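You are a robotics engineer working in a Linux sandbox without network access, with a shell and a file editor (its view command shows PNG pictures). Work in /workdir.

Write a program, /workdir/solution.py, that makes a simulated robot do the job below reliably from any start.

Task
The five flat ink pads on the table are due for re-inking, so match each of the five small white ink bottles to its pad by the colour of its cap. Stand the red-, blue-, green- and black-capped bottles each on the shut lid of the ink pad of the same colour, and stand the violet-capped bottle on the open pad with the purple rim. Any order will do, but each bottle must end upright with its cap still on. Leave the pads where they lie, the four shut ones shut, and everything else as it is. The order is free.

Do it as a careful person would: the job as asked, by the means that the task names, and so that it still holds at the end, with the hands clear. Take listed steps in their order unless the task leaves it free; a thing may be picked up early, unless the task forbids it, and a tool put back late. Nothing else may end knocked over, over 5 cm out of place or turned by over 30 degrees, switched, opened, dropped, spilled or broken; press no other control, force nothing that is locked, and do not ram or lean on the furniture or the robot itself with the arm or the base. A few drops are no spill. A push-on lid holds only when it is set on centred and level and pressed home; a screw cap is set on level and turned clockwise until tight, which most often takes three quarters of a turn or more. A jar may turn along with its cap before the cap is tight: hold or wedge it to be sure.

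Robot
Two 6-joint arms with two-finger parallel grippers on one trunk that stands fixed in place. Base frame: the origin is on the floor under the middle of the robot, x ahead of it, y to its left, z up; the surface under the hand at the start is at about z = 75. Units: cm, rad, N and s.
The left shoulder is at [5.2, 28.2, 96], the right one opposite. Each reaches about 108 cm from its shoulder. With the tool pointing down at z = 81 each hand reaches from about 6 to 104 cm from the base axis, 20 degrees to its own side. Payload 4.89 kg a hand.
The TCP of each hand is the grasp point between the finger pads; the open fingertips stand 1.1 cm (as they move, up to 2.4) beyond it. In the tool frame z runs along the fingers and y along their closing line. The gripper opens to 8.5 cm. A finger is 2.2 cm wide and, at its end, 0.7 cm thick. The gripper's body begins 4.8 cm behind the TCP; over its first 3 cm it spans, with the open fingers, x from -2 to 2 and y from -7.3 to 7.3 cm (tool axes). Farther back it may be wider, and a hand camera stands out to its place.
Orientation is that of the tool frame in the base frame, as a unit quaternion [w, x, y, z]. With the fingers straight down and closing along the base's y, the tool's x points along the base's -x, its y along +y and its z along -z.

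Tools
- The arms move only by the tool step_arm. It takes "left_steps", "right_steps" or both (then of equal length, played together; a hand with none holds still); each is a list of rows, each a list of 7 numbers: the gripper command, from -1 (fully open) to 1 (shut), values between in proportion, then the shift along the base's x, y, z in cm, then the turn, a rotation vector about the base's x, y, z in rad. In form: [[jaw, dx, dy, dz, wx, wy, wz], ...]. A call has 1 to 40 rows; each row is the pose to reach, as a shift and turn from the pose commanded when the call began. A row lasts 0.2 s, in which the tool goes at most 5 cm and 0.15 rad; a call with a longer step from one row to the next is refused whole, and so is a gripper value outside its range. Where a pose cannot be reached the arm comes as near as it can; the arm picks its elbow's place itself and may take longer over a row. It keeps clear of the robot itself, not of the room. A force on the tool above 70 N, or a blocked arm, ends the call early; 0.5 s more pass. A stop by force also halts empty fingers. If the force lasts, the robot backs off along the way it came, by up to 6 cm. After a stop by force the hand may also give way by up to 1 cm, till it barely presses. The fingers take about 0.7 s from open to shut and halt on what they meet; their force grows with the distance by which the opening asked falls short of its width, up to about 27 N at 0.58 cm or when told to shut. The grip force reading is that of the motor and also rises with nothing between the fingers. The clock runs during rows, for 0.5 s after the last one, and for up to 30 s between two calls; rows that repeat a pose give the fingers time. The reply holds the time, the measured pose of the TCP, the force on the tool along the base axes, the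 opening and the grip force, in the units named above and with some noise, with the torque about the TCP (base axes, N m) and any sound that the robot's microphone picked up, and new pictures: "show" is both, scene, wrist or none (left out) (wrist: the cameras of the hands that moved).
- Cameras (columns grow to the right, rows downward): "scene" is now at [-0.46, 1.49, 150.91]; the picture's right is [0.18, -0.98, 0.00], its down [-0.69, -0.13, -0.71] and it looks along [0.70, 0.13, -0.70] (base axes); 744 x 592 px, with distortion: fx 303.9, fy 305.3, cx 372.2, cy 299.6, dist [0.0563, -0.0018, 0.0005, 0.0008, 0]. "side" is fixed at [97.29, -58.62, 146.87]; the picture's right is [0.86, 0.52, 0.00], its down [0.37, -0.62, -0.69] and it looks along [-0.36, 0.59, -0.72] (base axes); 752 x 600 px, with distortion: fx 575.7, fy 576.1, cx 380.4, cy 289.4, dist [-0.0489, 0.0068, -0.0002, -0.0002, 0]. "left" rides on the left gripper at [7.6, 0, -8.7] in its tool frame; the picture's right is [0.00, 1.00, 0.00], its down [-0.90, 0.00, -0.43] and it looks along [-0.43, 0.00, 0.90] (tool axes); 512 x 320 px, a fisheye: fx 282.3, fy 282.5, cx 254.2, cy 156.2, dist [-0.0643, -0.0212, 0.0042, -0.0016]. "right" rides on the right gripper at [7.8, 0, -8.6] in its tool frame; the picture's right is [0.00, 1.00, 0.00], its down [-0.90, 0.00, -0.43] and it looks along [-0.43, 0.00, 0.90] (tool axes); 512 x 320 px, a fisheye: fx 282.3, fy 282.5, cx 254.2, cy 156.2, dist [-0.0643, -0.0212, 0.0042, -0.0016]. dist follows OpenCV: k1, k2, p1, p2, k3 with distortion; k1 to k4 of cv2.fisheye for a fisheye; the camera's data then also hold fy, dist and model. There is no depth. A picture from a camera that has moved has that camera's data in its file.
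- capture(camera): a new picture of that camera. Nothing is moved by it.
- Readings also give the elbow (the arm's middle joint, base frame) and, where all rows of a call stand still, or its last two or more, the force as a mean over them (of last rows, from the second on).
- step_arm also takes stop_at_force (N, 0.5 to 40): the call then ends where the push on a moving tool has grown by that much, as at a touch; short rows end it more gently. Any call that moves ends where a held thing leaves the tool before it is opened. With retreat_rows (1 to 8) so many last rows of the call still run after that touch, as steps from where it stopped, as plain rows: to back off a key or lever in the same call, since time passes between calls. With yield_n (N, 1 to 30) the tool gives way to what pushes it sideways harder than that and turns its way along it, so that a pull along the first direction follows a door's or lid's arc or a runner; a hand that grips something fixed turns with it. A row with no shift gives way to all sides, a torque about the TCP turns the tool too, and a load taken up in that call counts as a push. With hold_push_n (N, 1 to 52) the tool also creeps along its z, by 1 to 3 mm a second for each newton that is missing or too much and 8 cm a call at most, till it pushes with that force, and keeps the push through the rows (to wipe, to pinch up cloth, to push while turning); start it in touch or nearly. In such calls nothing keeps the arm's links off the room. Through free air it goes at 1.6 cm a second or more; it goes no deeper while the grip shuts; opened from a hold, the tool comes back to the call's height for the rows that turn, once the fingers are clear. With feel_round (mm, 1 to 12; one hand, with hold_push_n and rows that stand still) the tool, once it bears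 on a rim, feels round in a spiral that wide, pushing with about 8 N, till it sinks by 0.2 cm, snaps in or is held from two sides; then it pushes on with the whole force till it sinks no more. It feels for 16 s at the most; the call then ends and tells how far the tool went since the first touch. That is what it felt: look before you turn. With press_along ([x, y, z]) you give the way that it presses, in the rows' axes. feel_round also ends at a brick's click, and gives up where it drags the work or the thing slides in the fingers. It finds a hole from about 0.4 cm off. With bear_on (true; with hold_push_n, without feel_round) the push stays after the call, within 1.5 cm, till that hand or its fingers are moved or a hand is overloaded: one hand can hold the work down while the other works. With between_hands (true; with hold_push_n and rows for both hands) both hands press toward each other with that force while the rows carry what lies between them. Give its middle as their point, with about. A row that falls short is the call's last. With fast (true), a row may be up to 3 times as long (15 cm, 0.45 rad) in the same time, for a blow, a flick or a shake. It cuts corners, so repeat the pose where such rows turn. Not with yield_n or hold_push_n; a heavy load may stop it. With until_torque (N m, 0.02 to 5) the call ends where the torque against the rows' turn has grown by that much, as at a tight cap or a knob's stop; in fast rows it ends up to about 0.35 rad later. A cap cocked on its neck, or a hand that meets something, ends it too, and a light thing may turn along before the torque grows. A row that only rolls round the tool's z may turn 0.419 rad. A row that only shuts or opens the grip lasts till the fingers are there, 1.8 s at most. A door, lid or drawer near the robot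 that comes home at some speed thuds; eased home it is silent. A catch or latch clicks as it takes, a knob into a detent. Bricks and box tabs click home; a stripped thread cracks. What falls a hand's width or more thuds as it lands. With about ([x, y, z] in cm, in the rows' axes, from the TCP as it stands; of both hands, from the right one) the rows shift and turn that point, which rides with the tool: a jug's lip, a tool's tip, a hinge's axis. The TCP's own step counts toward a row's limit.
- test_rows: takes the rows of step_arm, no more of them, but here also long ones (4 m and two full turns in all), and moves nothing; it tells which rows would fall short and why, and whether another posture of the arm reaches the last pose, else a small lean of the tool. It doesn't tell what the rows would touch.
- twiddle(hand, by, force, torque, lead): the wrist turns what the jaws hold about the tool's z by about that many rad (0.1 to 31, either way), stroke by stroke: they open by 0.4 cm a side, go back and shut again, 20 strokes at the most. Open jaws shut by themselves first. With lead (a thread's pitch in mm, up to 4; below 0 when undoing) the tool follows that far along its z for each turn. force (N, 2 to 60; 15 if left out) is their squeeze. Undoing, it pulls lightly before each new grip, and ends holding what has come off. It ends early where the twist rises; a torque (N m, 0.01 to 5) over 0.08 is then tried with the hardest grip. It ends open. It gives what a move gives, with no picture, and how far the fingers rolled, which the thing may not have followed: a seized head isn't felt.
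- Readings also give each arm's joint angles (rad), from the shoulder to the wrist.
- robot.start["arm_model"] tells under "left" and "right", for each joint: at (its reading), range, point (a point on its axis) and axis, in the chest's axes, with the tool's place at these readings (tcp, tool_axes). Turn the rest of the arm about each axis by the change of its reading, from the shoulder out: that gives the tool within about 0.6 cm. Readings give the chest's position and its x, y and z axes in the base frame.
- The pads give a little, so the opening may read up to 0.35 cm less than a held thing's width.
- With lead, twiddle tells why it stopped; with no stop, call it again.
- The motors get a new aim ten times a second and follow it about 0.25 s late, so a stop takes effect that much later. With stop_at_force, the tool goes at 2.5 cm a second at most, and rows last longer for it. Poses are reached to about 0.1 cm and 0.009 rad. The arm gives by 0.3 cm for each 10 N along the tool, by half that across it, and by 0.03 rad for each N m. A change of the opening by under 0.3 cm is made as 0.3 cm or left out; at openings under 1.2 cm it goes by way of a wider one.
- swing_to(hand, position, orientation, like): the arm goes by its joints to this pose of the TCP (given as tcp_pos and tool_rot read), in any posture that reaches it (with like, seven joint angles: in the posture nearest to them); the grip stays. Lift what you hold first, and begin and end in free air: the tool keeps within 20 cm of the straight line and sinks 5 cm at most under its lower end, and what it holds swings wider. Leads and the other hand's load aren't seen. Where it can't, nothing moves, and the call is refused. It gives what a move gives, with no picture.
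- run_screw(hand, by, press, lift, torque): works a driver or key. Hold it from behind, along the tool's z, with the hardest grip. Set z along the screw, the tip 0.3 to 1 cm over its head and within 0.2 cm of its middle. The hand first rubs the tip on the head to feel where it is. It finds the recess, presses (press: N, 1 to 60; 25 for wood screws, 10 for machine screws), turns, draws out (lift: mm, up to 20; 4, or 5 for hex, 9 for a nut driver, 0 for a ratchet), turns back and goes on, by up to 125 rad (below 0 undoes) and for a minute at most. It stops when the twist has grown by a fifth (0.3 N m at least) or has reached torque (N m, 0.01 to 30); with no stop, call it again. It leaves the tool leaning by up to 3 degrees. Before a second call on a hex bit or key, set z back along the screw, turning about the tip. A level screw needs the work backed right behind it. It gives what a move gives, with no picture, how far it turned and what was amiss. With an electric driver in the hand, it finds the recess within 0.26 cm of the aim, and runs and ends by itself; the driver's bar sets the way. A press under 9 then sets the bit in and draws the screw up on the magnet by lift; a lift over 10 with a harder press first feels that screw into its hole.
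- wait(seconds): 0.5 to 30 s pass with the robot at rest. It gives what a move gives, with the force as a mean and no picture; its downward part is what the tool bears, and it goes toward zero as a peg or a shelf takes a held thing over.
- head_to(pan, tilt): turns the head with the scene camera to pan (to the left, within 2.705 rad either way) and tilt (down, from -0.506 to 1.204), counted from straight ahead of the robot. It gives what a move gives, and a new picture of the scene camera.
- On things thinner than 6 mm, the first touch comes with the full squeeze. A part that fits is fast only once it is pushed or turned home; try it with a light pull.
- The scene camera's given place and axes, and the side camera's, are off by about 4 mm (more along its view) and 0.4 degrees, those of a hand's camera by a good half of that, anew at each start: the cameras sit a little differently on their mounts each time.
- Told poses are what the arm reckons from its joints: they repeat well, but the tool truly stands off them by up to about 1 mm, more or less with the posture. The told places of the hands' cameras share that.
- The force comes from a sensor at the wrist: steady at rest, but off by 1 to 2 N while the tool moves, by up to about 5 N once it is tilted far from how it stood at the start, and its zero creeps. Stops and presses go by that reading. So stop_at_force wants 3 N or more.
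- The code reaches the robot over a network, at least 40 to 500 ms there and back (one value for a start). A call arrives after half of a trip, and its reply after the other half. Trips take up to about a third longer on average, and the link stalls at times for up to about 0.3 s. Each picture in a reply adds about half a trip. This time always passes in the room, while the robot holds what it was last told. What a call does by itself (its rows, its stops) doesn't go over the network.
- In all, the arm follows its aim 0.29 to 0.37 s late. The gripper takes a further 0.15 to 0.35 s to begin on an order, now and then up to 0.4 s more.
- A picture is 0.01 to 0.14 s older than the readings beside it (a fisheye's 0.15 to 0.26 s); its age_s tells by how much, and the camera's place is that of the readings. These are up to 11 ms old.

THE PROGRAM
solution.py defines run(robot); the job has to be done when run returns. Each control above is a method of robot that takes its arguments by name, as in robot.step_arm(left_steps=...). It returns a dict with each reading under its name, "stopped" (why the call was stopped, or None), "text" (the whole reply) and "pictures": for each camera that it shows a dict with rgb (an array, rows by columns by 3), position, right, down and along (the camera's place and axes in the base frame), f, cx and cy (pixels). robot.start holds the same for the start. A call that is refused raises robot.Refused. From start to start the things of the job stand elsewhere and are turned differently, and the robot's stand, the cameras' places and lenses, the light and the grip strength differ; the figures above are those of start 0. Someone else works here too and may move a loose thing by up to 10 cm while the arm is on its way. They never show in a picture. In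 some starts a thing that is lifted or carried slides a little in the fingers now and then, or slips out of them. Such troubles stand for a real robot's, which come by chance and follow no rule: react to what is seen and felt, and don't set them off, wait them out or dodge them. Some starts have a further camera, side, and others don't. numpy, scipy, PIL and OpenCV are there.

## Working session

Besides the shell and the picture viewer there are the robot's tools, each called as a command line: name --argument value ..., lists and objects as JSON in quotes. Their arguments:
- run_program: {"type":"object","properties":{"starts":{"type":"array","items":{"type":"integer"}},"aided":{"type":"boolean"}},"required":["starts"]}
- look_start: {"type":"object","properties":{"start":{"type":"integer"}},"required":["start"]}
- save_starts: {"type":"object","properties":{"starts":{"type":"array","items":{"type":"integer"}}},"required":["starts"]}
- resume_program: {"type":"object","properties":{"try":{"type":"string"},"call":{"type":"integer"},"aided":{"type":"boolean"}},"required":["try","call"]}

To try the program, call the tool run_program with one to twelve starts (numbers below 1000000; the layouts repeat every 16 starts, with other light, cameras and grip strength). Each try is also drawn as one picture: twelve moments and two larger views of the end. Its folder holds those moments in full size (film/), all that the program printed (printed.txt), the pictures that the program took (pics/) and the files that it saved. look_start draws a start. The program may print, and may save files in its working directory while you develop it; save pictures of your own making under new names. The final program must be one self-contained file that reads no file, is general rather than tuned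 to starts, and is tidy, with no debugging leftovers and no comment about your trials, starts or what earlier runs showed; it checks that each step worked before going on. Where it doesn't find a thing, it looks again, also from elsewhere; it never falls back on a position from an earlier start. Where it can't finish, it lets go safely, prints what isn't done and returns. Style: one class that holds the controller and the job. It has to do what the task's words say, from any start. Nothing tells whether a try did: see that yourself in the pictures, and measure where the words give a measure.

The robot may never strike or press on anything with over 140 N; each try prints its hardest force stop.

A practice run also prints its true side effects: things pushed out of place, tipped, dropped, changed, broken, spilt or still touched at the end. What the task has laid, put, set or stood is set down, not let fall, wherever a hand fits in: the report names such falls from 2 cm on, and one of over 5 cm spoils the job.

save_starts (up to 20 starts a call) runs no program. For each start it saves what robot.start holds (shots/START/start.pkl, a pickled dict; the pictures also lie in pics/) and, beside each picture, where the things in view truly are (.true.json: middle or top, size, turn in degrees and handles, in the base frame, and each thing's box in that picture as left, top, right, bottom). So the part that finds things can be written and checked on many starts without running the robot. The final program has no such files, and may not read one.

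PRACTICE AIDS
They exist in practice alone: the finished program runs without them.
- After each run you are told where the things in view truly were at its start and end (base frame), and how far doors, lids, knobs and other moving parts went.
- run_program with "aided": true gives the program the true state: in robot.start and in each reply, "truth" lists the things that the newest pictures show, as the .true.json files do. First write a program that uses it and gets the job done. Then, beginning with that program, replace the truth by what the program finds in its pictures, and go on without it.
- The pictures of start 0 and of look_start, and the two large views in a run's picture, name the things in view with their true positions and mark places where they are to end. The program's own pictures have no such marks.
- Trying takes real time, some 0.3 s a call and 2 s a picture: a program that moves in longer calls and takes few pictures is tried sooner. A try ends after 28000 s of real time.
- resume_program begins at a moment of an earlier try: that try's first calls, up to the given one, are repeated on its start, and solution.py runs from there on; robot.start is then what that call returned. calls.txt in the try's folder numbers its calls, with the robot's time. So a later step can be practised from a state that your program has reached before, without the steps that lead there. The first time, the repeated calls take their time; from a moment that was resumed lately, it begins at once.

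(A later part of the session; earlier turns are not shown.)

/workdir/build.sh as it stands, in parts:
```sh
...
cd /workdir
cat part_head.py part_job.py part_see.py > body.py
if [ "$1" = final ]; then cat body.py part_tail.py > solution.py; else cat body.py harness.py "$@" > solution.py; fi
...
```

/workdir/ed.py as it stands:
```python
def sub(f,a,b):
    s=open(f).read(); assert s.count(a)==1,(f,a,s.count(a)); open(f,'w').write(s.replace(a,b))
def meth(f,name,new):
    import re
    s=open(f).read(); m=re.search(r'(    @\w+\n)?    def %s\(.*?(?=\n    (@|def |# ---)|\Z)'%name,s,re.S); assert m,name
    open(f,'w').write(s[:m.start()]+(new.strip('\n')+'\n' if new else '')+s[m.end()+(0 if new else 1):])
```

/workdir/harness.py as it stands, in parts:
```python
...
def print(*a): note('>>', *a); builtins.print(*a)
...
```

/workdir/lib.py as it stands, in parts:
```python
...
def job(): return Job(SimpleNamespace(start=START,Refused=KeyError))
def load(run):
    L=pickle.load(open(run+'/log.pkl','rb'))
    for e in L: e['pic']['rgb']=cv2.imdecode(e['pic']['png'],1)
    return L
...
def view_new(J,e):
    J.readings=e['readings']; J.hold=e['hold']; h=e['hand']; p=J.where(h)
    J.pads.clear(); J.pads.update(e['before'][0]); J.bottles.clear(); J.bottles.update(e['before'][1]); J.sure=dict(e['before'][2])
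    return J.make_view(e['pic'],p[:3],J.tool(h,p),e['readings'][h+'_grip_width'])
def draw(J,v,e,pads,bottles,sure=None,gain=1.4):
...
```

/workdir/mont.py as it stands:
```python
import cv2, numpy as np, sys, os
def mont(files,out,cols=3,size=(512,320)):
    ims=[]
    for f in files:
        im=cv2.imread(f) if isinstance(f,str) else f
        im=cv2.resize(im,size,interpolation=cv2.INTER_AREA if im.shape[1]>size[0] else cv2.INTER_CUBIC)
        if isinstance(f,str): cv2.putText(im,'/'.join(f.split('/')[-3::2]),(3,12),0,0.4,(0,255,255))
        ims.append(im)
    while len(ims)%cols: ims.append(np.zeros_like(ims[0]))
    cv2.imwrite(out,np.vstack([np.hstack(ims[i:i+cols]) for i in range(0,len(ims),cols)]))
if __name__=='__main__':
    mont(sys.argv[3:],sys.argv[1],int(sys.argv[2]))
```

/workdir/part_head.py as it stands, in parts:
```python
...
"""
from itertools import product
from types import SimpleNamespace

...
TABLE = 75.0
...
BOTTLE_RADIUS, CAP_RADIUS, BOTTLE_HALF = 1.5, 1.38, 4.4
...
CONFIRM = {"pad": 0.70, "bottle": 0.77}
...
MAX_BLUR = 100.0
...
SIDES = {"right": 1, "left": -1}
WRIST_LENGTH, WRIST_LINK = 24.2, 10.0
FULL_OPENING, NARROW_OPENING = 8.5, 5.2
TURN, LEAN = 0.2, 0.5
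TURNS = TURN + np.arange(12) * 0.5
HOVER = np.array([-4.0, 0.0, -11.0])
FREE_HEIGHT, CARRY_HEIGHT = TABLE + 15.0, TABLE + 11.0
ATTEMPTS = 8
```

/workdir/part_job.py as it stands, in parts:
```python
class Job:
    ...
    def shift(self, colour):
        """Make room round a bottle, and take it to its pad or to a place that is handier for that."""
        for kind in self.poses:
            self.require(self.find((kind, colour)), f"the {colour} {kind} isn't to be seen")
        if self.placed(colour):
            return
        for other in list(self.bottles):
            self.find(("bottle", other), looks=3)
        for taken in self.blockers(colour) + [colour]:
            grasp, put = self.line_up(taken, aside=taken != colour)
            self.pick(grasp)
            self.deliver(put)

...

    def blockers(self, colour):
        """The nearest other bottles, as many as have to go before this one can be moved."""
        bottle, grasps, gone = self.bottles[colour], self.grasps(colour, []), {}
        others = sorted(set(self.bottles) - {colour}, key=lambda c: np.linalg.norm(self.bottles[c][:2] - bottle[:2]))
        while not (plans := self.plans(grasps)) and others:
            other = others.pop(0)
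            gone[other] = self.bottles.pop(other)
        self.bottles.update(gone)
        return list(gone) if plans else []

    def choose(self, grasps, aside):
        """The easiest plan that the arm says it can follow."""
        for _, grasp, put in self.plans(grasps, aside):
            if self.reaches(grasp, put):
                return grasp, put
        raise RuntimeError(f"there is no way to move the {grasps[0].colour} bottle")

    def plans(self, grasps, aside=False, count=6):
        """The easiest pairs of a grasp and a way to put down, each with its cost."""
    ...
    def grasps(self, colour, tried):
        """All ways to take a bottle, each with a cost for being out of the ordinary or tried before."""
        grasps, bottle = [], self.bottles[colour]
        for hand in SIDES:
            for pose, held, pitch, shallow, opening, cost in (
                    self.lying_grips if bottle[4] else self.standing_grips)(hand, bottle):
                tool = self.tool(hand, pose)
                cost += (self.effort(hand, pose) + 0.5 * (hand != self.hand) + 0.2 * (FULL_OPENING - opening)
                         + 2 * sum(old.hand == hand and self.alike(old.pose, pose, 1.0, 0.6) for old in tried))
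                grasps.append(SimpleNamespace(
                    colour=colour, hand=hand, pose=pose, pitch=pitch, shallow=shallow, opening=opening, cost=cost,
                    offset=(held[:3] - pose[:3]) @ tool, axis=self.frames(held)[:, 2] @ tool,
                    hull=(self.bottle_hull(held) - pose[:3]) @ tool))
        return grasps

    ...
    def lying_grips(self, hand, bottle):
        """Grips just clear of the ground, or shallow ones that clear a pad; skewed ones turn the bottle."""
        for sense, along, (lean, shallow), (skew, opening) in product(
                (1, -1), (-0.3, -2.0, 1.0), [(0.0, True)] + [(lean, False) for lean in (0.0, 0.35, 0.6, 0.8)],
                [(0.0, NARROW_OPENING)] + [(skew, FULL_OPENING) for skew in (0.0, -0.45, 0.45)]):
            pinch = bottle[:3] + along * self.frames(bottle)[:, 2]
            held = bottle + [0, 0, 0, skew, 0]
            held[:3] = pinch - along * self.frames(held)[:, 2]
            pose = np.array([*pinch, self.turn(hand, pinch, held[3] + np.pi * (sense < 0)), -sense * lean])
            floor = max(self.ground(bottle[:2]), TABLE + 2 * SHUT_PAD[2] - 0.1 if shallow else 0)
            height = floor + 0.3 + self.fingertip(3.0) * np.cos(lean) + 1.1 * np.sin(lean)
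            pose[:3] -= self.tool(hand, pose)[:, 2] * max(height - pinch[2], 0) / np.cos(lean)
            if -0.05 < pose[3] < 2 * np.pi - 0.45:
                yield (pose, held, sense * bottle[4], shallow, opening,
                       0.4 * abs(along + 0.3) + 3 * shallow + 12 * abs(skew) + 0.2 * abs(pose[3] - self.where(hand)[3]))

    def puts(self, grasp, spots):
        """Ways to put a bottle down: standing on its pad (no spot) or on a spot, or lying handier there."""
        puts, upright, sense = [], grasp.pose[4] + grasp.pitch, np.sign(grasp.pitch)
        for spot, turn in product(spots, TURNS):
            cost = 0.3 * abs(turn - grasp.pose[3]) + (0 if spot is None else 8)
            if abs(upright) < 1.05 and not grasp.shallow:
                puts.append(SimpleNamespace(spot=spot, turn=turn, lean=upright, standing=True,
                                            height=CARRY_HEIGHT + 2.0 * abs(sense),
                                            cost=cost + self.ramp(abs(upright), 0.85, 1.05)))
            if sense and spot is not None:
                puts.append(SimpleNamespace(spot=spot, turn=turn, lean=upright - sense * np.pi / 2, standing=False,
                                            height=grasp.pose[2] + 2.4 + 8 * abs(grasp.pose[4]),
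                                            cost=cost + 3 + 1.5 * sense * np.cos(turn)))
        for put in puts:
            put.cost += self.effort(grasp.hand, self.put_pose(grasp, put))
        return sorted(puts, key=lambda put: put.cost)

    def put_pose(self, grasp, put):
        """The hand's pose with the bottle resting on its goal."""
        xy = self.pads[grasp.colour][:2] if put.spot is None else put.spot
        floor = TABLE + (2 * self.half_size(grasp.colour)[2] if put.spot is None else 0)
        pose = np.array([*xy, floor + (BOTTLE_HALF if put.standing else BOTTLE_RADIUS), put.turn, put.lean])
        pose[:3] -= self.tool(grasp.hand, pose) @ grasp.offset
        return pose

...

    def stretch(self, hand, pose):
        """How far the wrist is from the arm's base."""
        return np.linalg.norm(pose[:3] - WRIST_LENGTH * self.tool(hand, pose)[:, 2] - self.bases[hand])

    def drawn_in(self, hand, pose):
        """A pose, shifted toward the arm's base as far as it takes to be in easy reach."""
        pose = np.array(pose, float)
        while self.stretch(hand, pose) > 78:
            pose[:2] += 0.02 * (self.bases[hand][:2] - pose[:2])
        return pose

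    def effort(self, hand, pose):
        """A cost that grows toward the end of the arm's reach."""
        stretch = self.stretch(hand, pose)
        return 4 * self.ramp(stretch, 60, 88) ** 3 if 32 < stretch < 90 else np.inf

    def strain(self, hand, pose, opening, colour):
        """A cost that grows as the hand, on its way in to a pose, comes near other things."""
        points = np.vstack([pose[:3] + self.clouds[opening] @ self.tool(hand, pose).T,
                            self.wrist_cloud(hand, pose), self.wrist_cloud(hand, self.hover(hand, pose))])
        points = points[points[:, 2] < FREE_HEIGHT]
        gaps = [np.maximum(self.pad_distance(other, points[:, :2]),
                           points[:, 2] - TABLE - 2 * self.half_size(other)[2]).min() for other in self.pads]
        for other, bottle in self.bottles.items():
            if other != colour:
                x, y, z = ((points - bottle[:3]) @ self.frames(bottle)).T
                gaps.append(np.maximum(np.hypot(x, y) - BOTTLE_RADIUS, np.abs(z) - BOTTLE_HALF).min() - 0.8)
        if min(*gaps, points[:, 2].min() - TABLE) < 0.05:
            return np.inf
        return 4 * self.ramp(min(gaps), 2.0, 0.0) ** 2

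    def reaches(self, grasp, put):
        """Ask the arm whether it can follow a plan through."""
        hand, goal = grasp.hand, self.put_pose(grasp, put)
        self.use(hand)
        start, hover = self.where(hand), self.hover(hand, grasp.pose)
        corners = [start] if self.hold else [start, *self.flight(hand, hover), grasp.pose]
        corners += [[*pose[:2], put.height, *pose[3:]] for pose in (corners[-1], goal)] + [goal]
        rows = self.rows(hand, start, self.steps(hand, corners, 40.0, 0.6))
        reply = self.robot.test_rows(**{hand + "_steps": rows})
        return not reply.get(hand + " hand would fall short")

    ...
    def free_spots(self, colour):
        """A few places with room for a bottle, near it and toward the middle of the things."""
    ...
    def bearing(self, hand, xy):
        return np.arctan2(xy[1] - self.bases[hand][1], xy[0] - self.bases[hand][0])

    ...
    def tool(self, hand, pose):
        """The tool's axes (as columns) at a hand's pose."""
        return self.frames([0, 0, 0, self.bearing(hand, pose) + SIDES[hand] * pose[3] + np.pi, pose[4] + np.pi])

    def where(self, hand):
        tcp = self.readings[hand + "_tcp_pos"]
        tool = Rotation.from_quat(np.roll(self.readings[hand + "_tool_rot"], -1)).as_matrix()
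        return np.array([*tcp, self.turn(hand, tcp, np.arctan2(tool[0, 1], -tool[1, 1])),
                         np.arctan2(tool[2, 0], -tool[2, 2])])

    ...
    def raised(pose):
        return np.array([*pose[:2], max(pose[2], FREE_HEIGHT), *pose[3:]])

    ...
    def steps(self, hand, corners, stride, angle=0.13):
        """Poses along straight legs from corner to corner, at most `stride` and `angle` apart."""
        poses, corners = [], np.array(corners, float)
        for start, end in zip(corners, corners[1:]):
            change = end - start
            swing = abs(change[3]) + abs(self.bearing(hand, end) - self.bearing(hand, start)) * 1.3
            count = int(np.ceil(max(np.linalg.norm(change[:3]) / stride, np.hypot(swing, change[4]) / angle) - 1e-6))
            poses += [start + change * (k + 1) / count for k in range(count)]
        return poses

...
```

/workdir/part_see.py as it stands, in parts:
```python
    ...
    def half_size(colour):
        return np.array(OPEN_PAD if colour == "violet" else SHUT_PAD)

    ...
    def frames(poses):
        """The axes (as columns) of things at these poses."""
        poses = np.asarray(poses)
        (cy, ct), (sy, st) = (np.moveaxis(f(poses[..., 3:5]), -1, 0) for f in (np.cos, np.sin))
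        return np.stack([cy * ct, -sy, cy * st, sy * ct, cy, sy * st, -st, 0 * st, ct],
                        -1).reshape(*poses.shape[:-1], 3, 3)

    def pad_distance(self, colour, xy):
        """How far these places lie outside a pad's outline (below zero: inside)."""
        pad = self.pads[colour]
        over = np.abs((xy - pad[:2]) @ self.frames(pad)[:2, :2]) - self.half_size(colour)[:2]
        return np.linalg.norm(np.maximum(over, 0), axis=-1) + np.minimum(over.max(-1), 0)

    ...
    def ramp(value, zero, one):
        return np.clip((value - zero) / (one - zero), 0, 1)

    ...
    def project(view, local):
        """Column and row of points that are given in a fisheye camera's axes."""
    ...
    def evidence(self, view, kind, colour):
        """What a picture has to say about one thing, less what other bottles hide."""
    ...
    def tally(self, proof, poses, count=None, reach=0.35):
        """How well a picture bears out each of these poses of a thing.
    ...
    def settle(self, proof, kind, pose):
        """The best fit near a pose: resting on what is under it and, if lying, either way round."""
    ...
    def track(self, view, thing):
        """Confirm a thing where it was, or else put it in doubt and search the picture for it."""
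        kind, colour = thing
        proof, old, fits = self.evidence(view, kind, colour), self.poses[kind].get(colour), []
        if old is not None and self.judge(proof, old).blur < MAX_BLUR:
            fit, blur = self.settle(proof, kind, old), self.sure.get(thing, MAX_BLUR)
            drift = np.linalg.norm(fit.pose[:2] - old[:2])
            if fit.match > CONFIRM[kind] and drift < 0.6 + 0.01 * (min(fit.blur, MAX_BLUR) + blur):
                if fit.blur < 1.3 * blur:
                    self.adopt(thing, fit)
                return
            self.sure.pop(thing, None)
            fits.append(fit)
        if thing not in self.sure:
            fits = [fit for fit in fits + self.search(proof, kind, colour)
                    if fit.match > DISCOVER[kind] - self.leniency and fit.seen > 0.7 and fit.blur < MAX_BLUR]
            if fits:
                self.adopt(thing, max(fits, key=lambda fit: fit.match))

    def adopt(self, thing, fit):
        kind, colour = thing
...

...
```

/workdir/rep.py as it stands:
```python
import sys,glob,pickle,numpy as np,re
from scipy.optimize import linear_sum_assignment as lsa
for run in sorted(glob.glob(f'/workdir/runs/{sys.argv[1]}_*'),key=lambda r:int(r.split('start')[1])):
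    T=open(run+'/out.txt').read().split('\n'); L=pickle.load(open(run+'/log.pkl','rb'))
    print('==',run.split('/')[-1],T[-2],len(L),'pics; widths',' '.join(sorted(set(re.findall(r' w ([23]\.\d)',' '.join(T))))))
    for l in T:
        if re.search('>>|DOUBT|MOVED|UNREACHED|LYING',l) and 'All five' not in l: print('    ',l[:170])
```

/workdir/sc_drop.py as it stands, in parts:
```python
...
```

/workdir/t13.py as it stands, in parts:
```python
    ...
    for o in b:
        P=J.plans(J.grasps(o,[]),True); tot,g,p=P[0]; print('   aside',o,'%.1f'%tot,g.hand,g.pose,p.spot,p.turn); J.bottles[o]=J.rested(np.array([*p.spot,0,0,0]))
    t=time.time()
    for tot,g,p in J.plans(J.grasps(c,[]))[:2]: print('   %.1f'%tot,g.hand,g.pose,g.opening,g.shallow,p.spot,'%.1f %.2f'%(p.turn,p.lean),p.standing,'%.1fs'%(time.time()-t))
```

```bash
cd /workdir; python rep.py 009 | grep -v "was dropped" | cut -c1-150 | uniq; for r in 009_start25 009_start29; do n=$(grep -n 'steps farther' runs/$r/out.txt | head -1 | cut -d: -f1); sed -n "$((n-4)),$((n+2))p" runs/$r/out.txt | cut -c1-150; done; n=$(grep -n 'fell short' runs/009_start30/out.txt | head -1 | cut -d: -f1); sed -n "$((n-8)),$((n+14))p" runs/009_start30/out.txt | cut -c1-150
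```

```text
== 009_start25 time 307.1 46 pics; widths 2.8 2.9 3.0
     >> DROP violet [ 87.9  -21.18  85.     0.21  -0.05]
      pic 4 travel 0.4s 10 MOVED bottle violet [ 87.95 -21.12  80.7    0.     0.  ]->[102.52 -15.3   76.5    0.28   1.57]
     >> Setback: there is no way to move the violet bottle
     >> Setback: the black bottle slipped from the fingers
      pic 13 travel 0.5s 10 MOVED bottle black [61.36 -7.95 79.4   0.    0.  ]->[61.52  0.83 79.4   0.    0.  ]
      pic 26 travel 0.4s 9 DOUBT bottle blue
     >> DROP red [62.95  2.65 84.95  0.2  -0.05]
      pic 28 travel 0.5s 9 MOVED bottle red [62.96  2.66 79.4   0.    0.  ]->[69.4  -1.6  76.5   5.6   1.57]
      plan 0.4s red right [69.17 -1.41 77.54  1.88  0.  ] open 5.2  -> [61. -8.] turn 0.20 lean 0.00 LYING cost 2.1 10.1
     >> Setback: row 1 steps farther than a row can; nothing moved
      plan 0.3s red right [70.17 -2.24 77.54  1.9   0.  ] open 8.5  -> [61. -8.] turn 0.20 lean 0.00 LYING cost 1.5 10.1
     >> Setback: row 1 steps farther than a row can; nothing moved
      plan 0.4s red right [67.86 -0.33 77.54  1.86  0.  ] open 5.2  -> [61. -8.] turn 0.20 lean 0.00 LYING cost 2.2 10.1
     >> Setback: row 1 steps farther than a row can; nothing moved
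     >> Setback: there is no way to move the violet bottle
      plan 0.4s red left [69.17 -1.41 77.54  3.23  0.  ] open 5.2  -> [61.  4.] turn 0.20 lean 0.00 LYING cost 2.5 10.5
      plan 0.4s red left [69.09 -0.77 77.54  3.21  0.  ] open 5.2  -> [61.  7.] turn 0.20 lean 0.00 LYING cost 1.5 10.5
      pic 32 deliver 0.4s 9 DOUBT bottle blue
     >> Not on its pad: the bottle for violet.
== 009_start27 time 415.6 56 pics; widths 2.6 2.7 2.9 3.0
     >> DROP violet [72.89 -3.65 85.03  0.53  1.  ]
      pic 5 travel 0.4s 10 MOVED bottle violet [72.98 -3.68 79.4   0.    0.  ]->[70.86 -8.34 76.5   4.15  1.57]
      plan 0.3s violet right [71.93 -6.65 79.14  0.51  0.  ] open 8.5 shallow -> [64.  1.] turn 0.20 lean 0.00 LYING cost 4.4 10.2
      plan 0.3s violet right [72.   -6.63 79.14  0.53  0.  ] open 8.5 shallow -> [64.  1.] turn 0.20 lean 0.00 LYING cost 4.3 10.2
      pic 10 pick 0.3s 9 DOUBT bottle violet
     >> DROP blue [78.45 -2.54 84.99  0.2  -0.05]
      pic 17 travel 0.3s 10 MOVED bottle blue [78.45 -2.51 79.4   0.    0.  ]->[88.24 -6.24 76.5   1.74  1.57]
     >> Setback: the green bottle slipped from the fingers
      pic 32 travel 0.4s 10 MOVED bottle green [76.36  0.9  79.4   0.    0.  ]->[75.3   2.7  76.5   4.61  1.57]
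     >> Setback: the green bottle slipped from the fingers
      pic 35 travel 0.4s 10 MOVED bottle green [74.68  2.04 79.4   0.    0.  ]->[77.07  4.14 76.5   4.63  1.57]
      plan 0.3s green left [76.99  3.15 79.14  4.75  0.  ] open 8.5 shallow -> [64. 10.] turn 5.70 lean 0.00 LYING cost 12.0 10.1
      plan 0.3s green left [76.85  3.4  79.14  4.81  0.  ] open 8.5 shallow -> [64. 10.] turn 5.70 lean 0.00 LYING cost 10.6 10.1
     >> Setback: the green bottle slipped from the fingers
      pic 39 travel 0.3s 10 MOVED bottle green [62.97  9.96 79.4   0.    0.  ]->[64.    8.   76.5   3.36  1.57]
      pic 43 carry 0.4s 8 DOUBT pad blue
      pic 48 carry 0.4s 8 DOUBT bottle blue
== 009_start28 time 278.7 46 pics; widths 2.8 2.9 3.0
     >> DROP blue [ 72.79 -13.43  85.03   0.2   -0.05]
      pic 10 travel 0.3s 10 MOVED bottle blue [ 72.8  -13.44  79.4    0.     0.  ]->[78.86 -8.93 78.2   0.53  1.57]
     >> DROP black [ 75.18 -21.28  84.98   0.2    1.  ]
      pic 20 travel 0.5s 10 MOVED bottle black [ 75.2  -21.26  81.1    0.     0.  ]->[ 68.7  -16.78  76.5    3.66   1.57]
     >> DROP red [73.04 26.03 84.92  0.2  -0.05]
      pic 36 travel 0.3s 10 MOVED bottle red [72.96 25.98 79.4   0.    0.  ]->[69.85 26.78 79.4   0.    0.  ]
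== 009_start29 time 298.5 47 pics; widths 2.9 3.0
     >> DROP violet [66.22 -3.54 84.92  0.53 -0.05]
      pic 4 travel 0.4s 10 MOVED bottle violet [66.22 -3.55 79.4   0.    0.  ]->[70.17  2.76 76.5   1.    1.57]
     >> Setback: row 1 steps farther than a row can; nothing moved
     >> DROP blue [ 63.94 -14.16  85.03   0.4    1.  ]
      pic 14 travel 0.4s 10 MOVED bottle blue [ 64.01 -14.16  81.1    0.     0.  ]->[ 58.93 -18.15  76.5    4.04   1.57]
     >> DROP red [58.97 13.69 85.07  0.2   1.  ]
      pic 35 travel 0.3s 10 MOVED bottle red [58.99 13.65 79.4   0.    0.  ]->[56.   15.38 76.5   2.32  1.57]
== 009_start30 time 280.8 40 pics; widths 2.9
     >> Setback: the right arm fell short
      pic 15 carry 0.3s 8 DOUBT bottle black
     >> DROP black [ 72.34 -18.38  84.93   0.2   -0.05]
      pic 21 travel 0.5s 10 MOVED bottle black [ 72.26 -18.32  79.4    0.     0.  ]->[ 79.93 -19.76  76.5   -0.1    1.57]
       UNREACHED right [ 78.8  -19.65  77.77   2.74   0.6 ] [ 75.34 -34.78  79.97   2.7   -0.97] 88.9 52.4
       UNREACHED right [ 78.8  -19.65  77.77   2.74   0.6 ] [ 75.29 -35.41  79.97   3.2   -0.97] 88.9 49.7
       UNREACHED right [ 78.8  -19.65  77.77   2.74   0.6 ] [ 75.69 -34.26  79.97   2.2   -0.97] 88.9 60.6
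       UNREACHED right [ 78.8  -19.65  77.77   2.74   0.6 ] [ 75.34 -34.78  79.97   2.7   -0.97] 88.9 52.4
       UNREACHED right [ 78.8  -19.65  77.77   2.74   0.6 ] [ 75.53 -35.99  79.97   3.7   -0.97] 88.9 54.0
       UNREACHED right [ 78.8  -19.65  77.77   2.74   0.6 ] [ 75.29 -35.41  79.97   3.2   -0.97] 88.9 49.7
     >> Setback: there is no way to move the black bottle
       UNREACHED right [ 78.8  -19.65  77.77   2.74   0.6 ] [ 75.34 -34.78  79.97   2.7   -0.97] 88.9 52.4
       UNREACHED right [ 78.8  -19.65  77.77   2.74   0.6 ] [ 75.29 -35.41  79.97   3.2   -0.97] 88.9 49.7
       UNREACHED right [ 78.8  -19.65  77.77   2.74   0.6 ] [ 75.69 -34.26  79.97   2.2   -0.97] 88.9 60.6
       UNREACHED right [ 78.8  -19.65  77.77   2.74   0.6 ] [ 75.34 -34.78  79.97   2.7   -0.97] 88.9 52.4
       UNREACHED right [ 78.8  -19.65  77.77   2.74   0.6 ] [ 75.53 -35.99  79.97   3.7   -0.97] 88.9 54.0
       UNREACHED right [ 78.8  -19.65  77.77   2.74   0.6 ] [ 75.29 -35.41  79.97   3.2   -0.97] 88.9 49.7
     >> Setback: there is no way to move the black bottle
       UNREACHED right [ 78.8  -19.65  77.77   2.74   0.6 ] [ 75.34 -34.78  79.97   2.7   -0.97] 88.9 52.4
       UNREACHED right [ 78.8  -19.65  77.77   2.74   0.6 ] [ 75.29 -35.41  79.97   3.2   -0.97] 88.9 49.7
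       UNREACHED right [ 78.8  -19.65  77.77   2.74   0.6 ] [ 75.69 -34.26  79.97   2.2   -0.97] 88.9 60.6
       UNREACHED right [ 78.8  -19.65  77.77   2.74   0.6 ] [ 75.34 -34.78  79.97   2.7   -0.97] 88.9 52.4
       UNREACHED right [ 78.8  -19.65  77.77   2.74   0.6 ] [ 75.53 -35.99  79.97   3.7   -0.97] 88.9 54.0
       UNREACHED right [ 78.8  -19.65  77.77   2.74   0.6 ] [ 75.29 -35.41  79.97   3.2   -0.97] 88.9 49.7
     >> Setback: there is no way to move the black bottle
     >> DROP red [64.82  0.45 84.97  0.2   1.  ]
      pic 31 travel 0.3s 10 MOVED bottle red [64.84  0.44 79.4   0.    0.  ]->[60.86  4.52 76.5   2.35  1.57]
       UNREACHED right [ 80.56 -20.45  77.65   2.29   0.8 ] [ 75.78 -34.34  81.98   2.2   -0.77] 90.0 61.9
       UNREACHED right [ 78.73 -19.73  77.77   2.73   0.6 ] [ 75.34 -34.78  79.97   2.7   -0.97] 88.8 52.4
       UNREACHED right [ 80.29 -20.28  77.77   2.29   0.6 ] [ 75.7  -34.26  81.67   2.2   -0.97] 87.0 60.6
       UNREACHED right [ 80.56 -20.45  77.65   2.29   0.8 ] [ 75.46 -34.81  81.98   2.7   -0.77] 90.0 55.2
       UNREACHED right [ 78.73 -19.73  77.77   2.73   0.6 ] [ 75.29 -35.41  79.97   3.2   -0.97] 88.8 49.7
       UNREACHED right [ 78.73 -19.73  77.77   2.73   0.6 ] [ 75.69 -34.26  79.97   2.2   -0.97] 88.8 60.6
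     >> Setback: there is no way to move the black bottle
       UNREACHED right [ 80.56 -20.45  77.65   2.29   0.8 ] [ 75.78 -34.34  81.98   2.2   -0.77] 90.0 61.9
       UNREACHED right [ 78.73 -19.73  77.77   2.73   0.6 ] [ 75.34 -34.78  79.97   2.7   -0.97] 88.8 52.4
       UNREACHED right [ 80.29 -20.28  77.77   2.29   0.6 ] [ 75.7  -34.26  81.67   2.2   -0.97] 87.0 60.6
       UNREACHED right [ 80.56 -20.45  77.65   2.29   0.8 ] [ 75.46 -34.81  81.98   2.7   -0.77] 90.0 55.2
       UNREACHED right [ 78.73 -19.73  77.77   2.73   0.6 ] [ 75.29 -35.41  79.97   3.2   -0.97] 88.8 49.7
       UNREACHED right [ 78.73 -19.73  77.77   2.73   0.6 ] [ 75.69 -34.26  79.97   2.2   -0.97] 88.8 60.6
     >> Setback: there is no way to move the black bottle
       UNREACHED right [ 80.56 -20.45  77.65   2.29   0.8 ] [ 75.78 -34.34  81.98   2.2   -0.77] 90.0 61.9
       UNREACHED right [ 78.73 -19.73  77.77   2.73   0.6 ] [ 75.34 -34.78  79.97   2.7   -0.97] 88.8 52.4
       UNREACHED right [ 80.29 -20.28  77.77   2.29   0.6 ] [ 75.7  -34.26  81.67   2.2   -0.97] 87.0 60.6
       UNREACHED right [ 80.56 -20.45  77.65   2.29   0.8 ] [ 75.46 -34.81  81.98   2.7   -0.77] 90.0 55.2
       UNREACHED right [ 78.73 -19.73  77.77   2.73   0.6 ] [ 75.29 -35.41  79.97   3.2   -0.97] 88.8 49.7
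       UNREACHED right [ 78.73 -19.73  77.77   2.73   0.6 ] [ 75.69 -34.26  79.97   2.2   -0.97] 88.8 60.6
     >> Setback: there is no way to move the black bottle
       UNREACHED right [ 80.56 -20.45  77.65   2.29   0.8 ] [ 75.78 -34.34  81.98   2.2   -0.77] 90.0 61.9
       UNREACHED right [ 78.73 -19.73  77.77   2.73   0.6 ] [ 75.34 -34.78  79.97   2.7   -0.97] 88.8 52.4
       UNREACHED right [ 80.29 -20.28  77.77   2.29   0.6 ] [ 75.7  -34.26  81.67   2.2   -0.97] 87.0 60.6
       UNREACHED right [ 80.56 -20.45  77.65   2.29   0.8 ] [ 75.46 -34.81  81.98   2.7   -0.77] 90.0 55.2
       UNREACHED right [ 78.73 -19.73  77.77   2.73   0.6 ] [ 75.29 -35.41  79.97   3.2   -0.97] 88.8 49.7
       UNREACHED right [ 78.73 -19.73  77.77   2.73   0.6 ] [ 75.69 -34.26  79.97   2.2   -0.97] 88.8 60.6
     >> Setback: there is no way to move the black bottle
     >> Not on its pad: the bottle for black.
== 009_start31 time 350.9 60 pics; widths 2.9 3.0
     >> DROP violet [ 97.87 -13.2   85.06   0.21   1.  ]
      pic 5 travel 0.3s 10 MOVED bottle violet [ 97.85 -13.21  80.7    0.     0.  ]->[ 91.   -18.7   76.5    3.63   1.57]
      pic 9 lower 0.4s 8 DOUBT pad violet
      pic 14 lower 0.4s 8 DOUBT pad violet
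      pic 20 lower 0.4s 8 DOUBT pad violet
     >> DROP black [ 79.67 -22.06  85.01   0.2    1.  ]
      pic 35 travel 0.5s 10 MOVED bottle black [ 79.67 -22.04  81.1    0.     0.  ]->[ 71.31 -16.69  76.5    3.87   1.57]
     >> DROP green [72.33 -1.79 85.02  1.37 -0.05]
      pic 44 travel 0.6s 9 DOUBT bottle blue; MOVED bottle green [72.36 -1.83 79.4   0.    0.  ]->[71.45  8.23 76.5   1.68  1.57]
      pic 52 travel 0.4s 9 DOUBT bottle blue
 pic 29 travel 0.1s 10 
  cmd t197.9 left 13 [ 38.04  54.9  108.04   0.7    0.  ] w 8.52 f 0.0   
 plan 0.4s red right [69.17 -1.41 77.54  1.88  0.  ] open 5.2  -> [61. -8.] turn 0.20 lean 0.00 LYING cost 2.1 10.1
  cmd t197.9 right 21 [ 38.01 -55.04 107.97   0.7    0.  ] w 8.52 f 0.1   
>> Setback: row 1 steps farther than a row can; nothing moved
  cmd t200.0 right 2 [ 38.01 -55.04 107.96   0.7    0.  ] w 5.23 f 0.1   
 plan 0.3s red right [70.17 -2.24 77.54  1.9   0.  ] open 8.5  -> [61. -8.] turn 0.20 lean 0.00 LYING cost 1.5 10.1
 pic 4 travel 0.4s 10 MOVED bottle violet [66.22 -3.55 79.4   0.    0.  ]->[70.17  2.76 76.5   1.    1.57]
  cmd t50.5 right 18 [ 38.01 -54.91 107.97   0.7    0.  ] w 8.52 f 0.1   
 plan 0.3s violet left [70.47  3.24 77.77  1.58  0.6 ] open 5.2  -> None turn 3.20 lean -0.97 standing cost 2.2 1.8
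  cmd t50.5 left 19 [ 37.97  55.01 107.99   0.7    0.  ] w 8.52 f 0.1   
>> Setback: row 1 steps farther than a row can; nothing moved
  cmd t52.3 left 2 [ 37.97  55.01 107.99   0.7    0.  ] w 5.24 f 0.1   
 plan 0.3s violet left [69.56  1.8  77.77  1.56  0.6 ] open 8.5  -> None turn 3.20 lean -0.97 standing cost 1.6 1.8
  cmd t28.7 right 8 [63.14 -6.87 87.11  0.7   0.5 ] w 8.51 f 0.0   
 pic 2 travel 0.1s 10 
 plan 0.2s violet right [64.95  1.7  79.4   0.7   0.5 ] open 8.5  -> None turn 0.20 lean 0.50 standing cost 0.3 3.0
  cmd t35.3 right 14 [64.96  1.72 79.42  0.7   0.49] w 8.51 f 0.0 5  
 pic 3 pick 0.1s 10 
  cmd t37.5 right 2 [64.96  1.71 79.43  0.7   0.49] w 2.99 f 36.0   
  cmd t39.2 right 4 [64.92  1.7  86.04  0.7   0.49] w 2.99 f 36.1   
  cmd t42.9 right 15 [ 93.23 -15.57  85.01   0.29  -0.02] w 2.99 f 35.8   
>> Setback: the right arm fell short
 plan 0.0s violet right [64.95  1.7  79.4   0.7   0.5 ] open 8.5  -> [ 82. -23.] turn 0.70 lean 0.50 standing cost 0.3 8.2
  cmd t44.5 right 2 [ 93.06 -15.52  85.99   0.29  -0.02] w 2.99 f 36.0   
  cmd t46.1 right 3 [ 89.47 -18.15  86.01   0.42   0.15] w 2.99 f 35.1   
  cmd t48.0 right 5 [ 81.66 -23.39  86.05   0.7    0.5 ] w 2.99 f 36.2   
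  cmd t54.5 right 33 [ 81.72 -23.4   79.42   0.7    0.5 ] w 2.99 f 35.8 3 and): the force on the t 
  cmd t56.2 right 2 [ 81.72 -23.4   79.42   0.7    0.5 ] w 5.24 f 0.1   
  cmd t58.5 right 7 [ 76.57 -30.44  87.13   0.7    0.5 ] w 5.24 f 0.2   
 pic 4 deliver 0.1s 10 
  cmd t59.9 right 2 [ 76.48 -30.46  90.     0.7    0.5 ] w 5.24 f 0.0   
 plan 0.1s violet right [ 81.49 -23.54  79.4    0.7    0.85] open 8.5  -> None turn 0.20 lean 0.85 standing cost 1.7 1.2
  cmd t62.4 right 6 [ 75.08 -32.36  83.66   0.7    0.85] w 8.51 f 0.1   
 pic 5 travel 0.1s 10 
 plan 0.1s violet right [ 81.57 -23.28  79.4    0.2    0.5 ] open 8.5  -> None turn 0.20 lean 0.50 standing cost 0.1 2.6
  cmd t65.8 right 10 [ 73.63 -27.06  87.16   0.2    0.5 ] w 8.51 f 0.0   
```

```bash
cd /workdir; cat > t14.py <<'E'
from lib import *
# all doubts raised in the given runs
ims=[]
for run in sum([sorted(glob.glob(f'runs/{a}_*')) for a in sys.argv[1:]],[]):
    J=job(); L=load(run); last=set()
    for i,e in enumerate(L):
        for (k,c) in e['before'][2]:
            if (k,c) not in e['after'][2]:
                v=view_new(J,e); old=J.poses[k][c]; pr=J.evidence(v,k,c); f=J.settle(pr,k,old); w,s,m=J.tally(pr,[f.pose])[:,0]
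                key=(k,c,tuple(np.round(v.place/3)))
                if key in last: continue
                last.add(key)
                print(len(ims),run[5:],i,e['caller'][-1],k,c,'match %.2f seen %.2f blur %.0f drift %.1f'%(f.match,f.seen,f.blur,np.linalg.norm(f.pose[:2]-old[:2])),'cues',m/(s+1e-6),s)
                im=draw(J,v,e,*e['after']); u,w=J.project(v,(old[:3]-v.place)@v.axes.T); r=min(int(9*282/np.linalg.norm(old[:3]-v.place)),150)
                im=cv2.resize(cv2.getRectSubPix(im,(2*r,2*r),(float(u),float(w))),(250,250)); cv2.putText(im,str(len(ims)),(3,16),0,0.6,(0,255,0),2); ims.append(im)
mont(ims[:24],'v/a.png',6,(250,250))
E
python t14.py 008 009
```

```text
0 008_start24 32 pick bottle green match 0.73 seen 1.00 blur 100 drift 0.7 cues [1.   0.84 0.11 0.79] [ 0.12  5.98  0.06 11.01]
1 008_start25 26 travel bottle blue match 0.73 seen 0.54 blur 67 drift 0.1 cues [0.99 0.67 0.88 0.49] [4.03 2.84 1.49 7.62]
2 008_start25 86 pick bottle violet match 0.76 seen 1.00 blur 35 drift 0.5 cues [0.95 0.7  0.71 0.87] [ 2.56  7.41  1.07 14.44]
3 008_start25 88 travel bottle green match 0.75 seen 0.60 blur 70 drift 0.3 cues [0.97 0.56 0.9  0.65] [ 7.65  3.08  2.8  10.53]
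4 008_start25 91 travel bottle blue match 0.74 seen 1.00 blur 29 drift 0.2 cues [1.   0.88 0.55 0.57] [ 1.61  7.1   0.66 12.37]
5 008_start25 94 pick bottle violet match 0.75 seen 1.00 blur 28 drift 0.4 cues [0.95 0.73 0.66 0.85] [ 2.89  7.45  1.21 14.96]
6 008_start26 65 travel bottle green match 0.76 seen 0.98 blur 39 drift 0.2 cues [1.   0.42 0.93 0.88] [ 6.59  9.84  2.57 15.62]
7 009_start25 26 travel bottle blue match 0.75 seen 0.67 blur 71 drift 0.2 cues [0.97 0.41 0.87 0.87] [11.07  3.78  3.73 13.28]
8 009_start25 32 deliver bottle blue match 0.72 seen 0.15 blur inf drift 0.6 cues [0.95 0.52 0.   0.85] [1.56 1.   0.09 6.51]
9 009_start27 10 pick bottle violet match 0.77 seen 1.00 blur 29 drift 0.1 cues [0.89 0.76 0.77 0.85] [ 2.77  7.4   1.16 14.86]
10 009_start27 43 carry pad blue match 0.88 seen 0.63 blur 62 drift 1.6 cues [1.   0.8  0.87 0.9 ] [ 2.12 20.72  8.49 27.91]
11 009_start27 48 carry bottle blue match 0.68 seen 0.28 blur 107 drift 0.9 cues [0.89 0.37 0.67 0.83] [3.56 1.93 1.51 6.2 ]
12 009_start30 15 carry bottle black match 0.75 seen 0.51 blur 53 drift 0.3 cues [0.97 0.42 1.   0.82] [2.81 5.87 1.24 9.27]
13 009_start31 9 lower pad violet match 0.58 seen 0.42 blur 104 drift 0.3 cues [0.   0.38 0.   0.85] [ 0.    5.67  0.   14.8 ]
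14 009_start31 20 lower pad violet match 0.58 seen 0.39 blur 126 drift 1.0 cues [0.   0.31 0.   1.  ] [ 0.    4.93  0.   15.14]
15 009_start31 44 travel bottle blue match 0.76 seen 1.00 blur 34 drift 0.2 cues [1.   0.81 0.62 0.66] [ 4.94  9.04  1.93 16.08]
16 009_start31 52 travel bottle blue match 0.76 seen 0.57 blur 91 drift 0.3 cues [0.98 0.47 0.83 0.85] [10.25  2.57  1.91 11.43]
```

View /workdir/v/a.png

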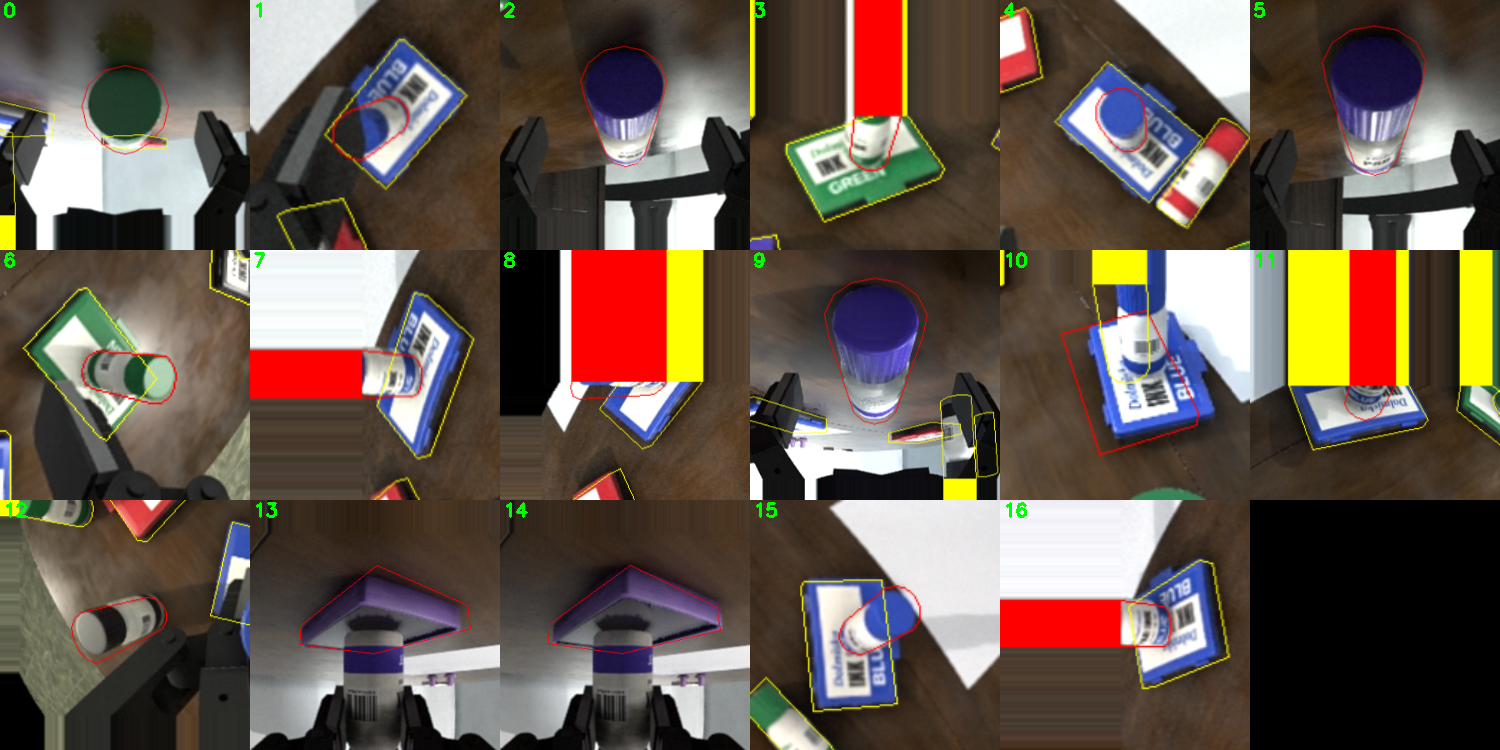

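```bash
cd /workdir; python - <<'E'
from ed import *
J='part_job.py'
meth(J,'blockers','''
    def blockers(self, colour):
        """The nearest other bottles, as many as have to go before this one can be moved."""
        here, grasps, gone = self.bottles[colour][:2], self.grasps(colour, []), {}
        others = sorted(set(self.bottles) - {colour}, key=lambda c: np.linalg.norm(self.bottles[c][:2] - here))
        while not (possible := any(self.plans(grasps, aside=False))) and others:
            other = others.pop(0)
            gone[other] = self.bottles.pop(other)
        self.bottles.update(gone)
        return list(gone) if possible else []
''')
meth(J,'choose','''
    def choose(self, grasps, aside):
        """The easiest plan that the arm says it can follow."""
        for grasp, put in islice(self.plans(grasps, aside), 40):
            if self.reaches(grasp, put):
                return grasp, put
        raise RuntimeError(f"there is no way to move the {grasps[0].colour} bottle")
''')
meth(J,'plans','''
    def plans(self, grasps, aside):
        """Yield each usable grasp with its best way to put down, the easiest pair first."""
        colour = grasps[0].colour
        spots = self.free_spots(colour) + ([] if aside else [None])
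        queue = sorted((grasp.cost, index, None) for index, grasp in enumerate(grasps))
        while queue and queue[0][0] < np.inf:
            cost, index, best = heapq.heappop(queue)
            grasp, least = grasps[index], np.inf
            if best:
                yield grasp, best
                continue
            cost += 0 if self.hold else self.strain(grasp.hand, grasp.pose, grasp.opening, colour)
            for put in self.puts(grasp, spots) if cost < np.inf else ():
                if put.cost < least:
                    put.cost += self.effort(grasp.hand, put.pose)
                if put.cost < least:
                    put.cost += self.strain(grasp.hand, put.pose, NARROW_OPENING, colour)
                if put.cost < least:
                    best, least = put, put.cost
            heapq.heappush(queue, (cost + least, index, best))
''')
sub(J,'''                    put.cost += self.effort(grasp.hand, put.pose)
                if put.cost < least:
                    put.cost += self.strain(grasp.hand, put.pose, NARROW_OPENING, colour)
''','''                    put.cost += self.strain(grasp.hand, self.put_pose(grasp, put), NARROW_OPENING, colour)
''')
sub(J,'''        for put in puts:
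            put.cost += self.effort(grasp.hand, self.put_pose(grasp, put))
''','')
sub(J,'''                cost += (self.effort(hand, pose) + 0.5 * (hand != self.hand) + 0.2 * (FULL_OPENING - opening)
''','''                cost += (0.5 * (hand != self.hand) + 0.2 * (FULL_OPENING - opening)
''')
sub(J,"[(0.0, True)] + [(lean, False) for lean in (0.0, 0.35, 0.6, 0.8)],","[(0.0, True)] + [(lean, False) for lean in LYING_LEANS],")
sub(J,"1.1 * np.sin(lean)","1.1 * np.sin(abs(lean))")
sub(J,'''0.4 * abs(along + 0.3) + 3 * shallow + 12 * abs(skew) + 0.2 * abs(pose[3] - self.where(hand)[3]))''',
'''0.4 * abs(along + 0.3) + 3 * shallow + 12 * abs(skew) + 0.2 * abs(pose[3] - present))''')
sub(J,'''skewed ones turn the bottle."""
''','''skewed ones turn the bottle."""
        present = self.where(hand)[3]
''')
meth(J,'stretch','''
    def stretch(self, hand, pose):
        """How far the wrist's first joint is from the shoulder."""
        return np.linalg.norm(self.knuckle(hand, pose)[0] - self.bases[hand])
''')
sub(J,"while self.stretch(hand, pose) > 78:","while self.stretch(hand, pose) > 0.87 * ARM_LENGTH:")
meth(J,'effort','')
meth(J,'strain','''
    def strain(self, hand, pose, opening, colour):
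        """A cost that grows as the hand, on its way in to a pose, nears other things or the end of its reach."""
        hover = self.hover(hand, pose)
        stretches = [self.stretch(hand, place) / ARM_LENGTH for place in (pose, hover, self.raised(pose))]
        if min(stretches) < 0.3 or max(stretches) > 0.995:
            return np.inf
        points = np.vstack([pose[:3] + self.clouds[opening] @ self.tool(hand, pose).T,
                            self.knuckle_cloud(hand, pose), self.knuckle_cloud(hand, hover)])
        points = points[points[:, 2] < FREE_HEIGHT]
        gaps = [np.maximum(self.pad_distance(other, points[:, :2]),
                           points[:, 2] - TABLE - 2 * self.half_size(other)[2]).min() for other in self.pads]
        for other, bottle in self.bottles.items():
            if other != colour:
                x, y, z = ((points - bottle[:3]) @ self.frames(bottle)).T
                gaps.append(np.maximum(np.hypot(x, y) - BOTTLE_RADIUS, np.abs(z) - BOTTLE_HALF).min() - 0.8)
        if min(*gaps, points[:, 2].min() - TABLE) < 0.05:
            return np.inf
        return 4 * self.ramp(min(gaps), 2.0, 0.0) ** 2 + 4 * self.ramp(max(stretches), 0.63, 0.98) ** 3
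''')
meth(J,'wrist_cloud','''
    def knuckle(self, hand, pose):
        """The wrist's first joint, and the axes of the upright plane in which the arm bends."""
        ahead = self.tool(hand, pose)[:, 2]
        wrist = pose[:3] - WRIST_LENGTH * ahead
        swing = np.arcsin(min(WRIST_ASIDE / np.linalg.norm((wrist - self.bases[hand])[:2]), 1))
        plane = self.frames([0, 0, 0, self.bearing(hand, wrist) - SIDES[hand] * swing, 0])
        pitch = np.arctan2(ahead @ plane[:, 0], -ahead[2])
        link = [WRIST_LINK * np.cos(pitch), SIDES[hand] * WRIST_ASIDE, WRIST_LINK * np.sin(pitch)]
        return wrist - plane @ link, plane

    def knuckle_cloud(self, hand, pose):
        """Points under that joint, which hangs low where the hand leans outward."""
        knuckle, plane = self.knuckle(hand, pose)
        return knuckle + list(product(range(-6, 7, 3), SIDES[hand] * np.arange(-6, 20, 3), [-6])) @ plane.T
''')
sub(J,'''for pose in (corners[-1], goal)] + [goal]
''','''for pose in (corners[-1], goal)]
        corners += [goal, self.hover(hand, goal)]
''')
sub(J,'''            swing = abs(change[3]) + abs(self.bearing(hand, end) - self.bearing(hand, start)) * 1.3
''','''            way = np.linspace(start, end, 11).T
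            swing = 10 * np.abs(np.diff(self.bearing(hand, way) + SIDES[hand] * way[3])).max()
''')
sub('part_head.py',"WRIST_LENGTH, WRIST_LINK = 24.2, 10.0\n","ARM_LENGTH, WRIST_ASIDE, WRIST_LINK, WRIST_LENGTH = 81.7, 13.4, 10.0, 24.2\n")
sub('part_head.py',"TURNS = TURN + np.arange(12) * 0.5\n","TURNS = TURN + np.arange(12) * 0.5\nLYING_LEANS = (-0.8, -0.45, 0.0, 0.35, 0.6, 0.8)\n")
sub('part_head.py',"from itertools import product\n","import heapq\nfrom itertools import islice, product\n")
sub('part_see.py','''            if fit.match > CONFIRM[kind] and drift < 0.6 + 0.01 * (min(fit.blur, MAX_BLUR) + blur):
                if fit.blur < 1.3 * blur:
                    self.adopt(thing, fit)
                return
''','''            coarse = min(fit.blur, MAX_BLUR)
            benefit = 0.06 + 0.001 * coarse if thing in self.sure else 0.0
            if fit.match > CONFIRM[kind] - benefit and drift < 0.6 + 0.01 * (coarse + blur):
                if fit.match > CONFIRM[kind] and fit.blur < 1.3 * blur:
                    self.adopt(thing, fit)
                return
''')
E
./build.sh sc_drop.py
python - <<'E'
s=open('t13.py').read()
s=s.replace("P=J.plans(J.grasps(o,[]),True); tot,g,p=P[0]","g,p=next(J.plans(J.grasps(o,[]),True)); tot=p.cost").replace("for tot,g,p in J.plans(J.grasps(c,[]))[:2]: print('   %.1f'%tot,","for g,p in islice(J.plans(J.grasps(c,[]),False),2): print('   %.1f'%p.cost,")
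open('t13.py','w').write(s)
E
python t13.py 008_start25:4:violet 008_start25:72:red 008_start27:19:blue 009_start25:4:violet 009_start30:21:black 009_start28:1:violet 009_start30:1:violet 009_start31:5:violet 009_start29:1:violet
```

```text
1018 solution.py
008_start25:4:violet [62.93 -5.24 76.5   5.47  1.57] blockers [] 0.8s
   11.1 right [61.12 -3.33 77.79  1.73 -0.45] 5.2 False [ 73. -29.] 1.2 -0.45 False 0.8s
   12.0 right [60.74 -2.93 77.65  1.73 -0.8 ] 8.5 False [64.  1.] 2.2 -0.80 False 0.8s
008_start25:72:red [76.7   2.78 76.5   0.15  1.57] blockers ['blue'] 0.7s
   aside blue 8.0 left [74.47  9.83 81.1   0.2   0.5 ] [64. 10.] 0.2
   10.6 right [76.4   2.73 79.14  2.73  0.  ] 8.5 True [ 76. -23.] 0.2 0.00 False 0.8s
   10.7 right [74.72  2.48 79.14  2.72  0.  ] 8.5 True [ 67. -17.] 5.7 0.00 False 0.8s
008_start27:19:blue [95.3   0.37 76.5   1.45  1.57] blockers [] 0.3s
   0.7 left [94.88  1.19 77.65  0.8   0.8 ] 8.5 False None 2.7 -0.77 True 0.3s
   0.7 left [95.04  2.48 77.65  0.82  0.8 ] 8.5 False None 2.7 -0.77 True 0.3s
009_start25:4:violet [102.52 -15.3   76.5    0.28   1.57] blockers [] 0.5s
   11.8 right [101.1  -15.72  77.65   0.01   0.8 ] 8.5 False [ 73. -29.] 1.7 0.80 False 0.5s
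   11.8 right [ 99.47 -16.19  77.65   0.01   0.8 ] 8.5 False [ 73. -29.] 1.7 0.80 False 0.5s
009_start30:21:black [ 79.93 -19.76  76.5   -0.1    1.57] blockers [] 1.1s
   11.3 right [ 79.01 -19.67  77.79   2.75  -0.45] 5.2 False [ 70. -23.] 0.7 -0.45 False 1.1s
   11.3 right [ 79.01 -19.67  77.79   2.75  -0.45] 8.5 False [ 70. -23.] 0.7 -0.45 False 1.1s
009_start28:1:violet [65.22  2.52 79.4   0.    0.  ] blockers [] 0.4s
   3.4 right [65.11  2.05 79.4   0.7   0.5 ] 8.5 False None 0.2 0.50 True 0.4s
   3.5 right [65.35  2.06 79.4   1.2   0.5 ] 8.5 False None 0.2 0.50 True 0.4s
009_start30:1:violet [65.3   2.16 79.4   0.    0.  ] blockers [] 0.4s
   2.6 right [65.19  1.7  79.4   0.7   0.5 ] 8.5 False None 0.2 0.50 True 0.4s
   2.7 right [65.43  1.7  79.4   1.2   0.5 ] 8.5 False None 0.2 0.50 True 0.5s
009_start31:5:violet [ 91.   -18.7   76.5    3.63   1.57] blockers [] 0.5s
   3.2 right [ 90.5  -18.97  77.77   0.22   0.6 ] 8.5 False None 3.7 -0.97 True 0.5s
   3.0 right [ 89.35 -19.58  77.77   0.23   0.6 ] 8.5 False None 3.7 -0.97 True 0.5s
009_start29:1:violet [55.07  2.31 79.4   0.    0.  ] blockers [] 0.1s
   0.6 right [55.01  1.84 79.4   0.7   0.5 ] 8.5 False None 0.2 0.50 True 0.1s
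   0.7 right [55.24  1.86 79.4   1.2   0.5 ] 8.5 False None 0.2 0.50 True 0.2s
```

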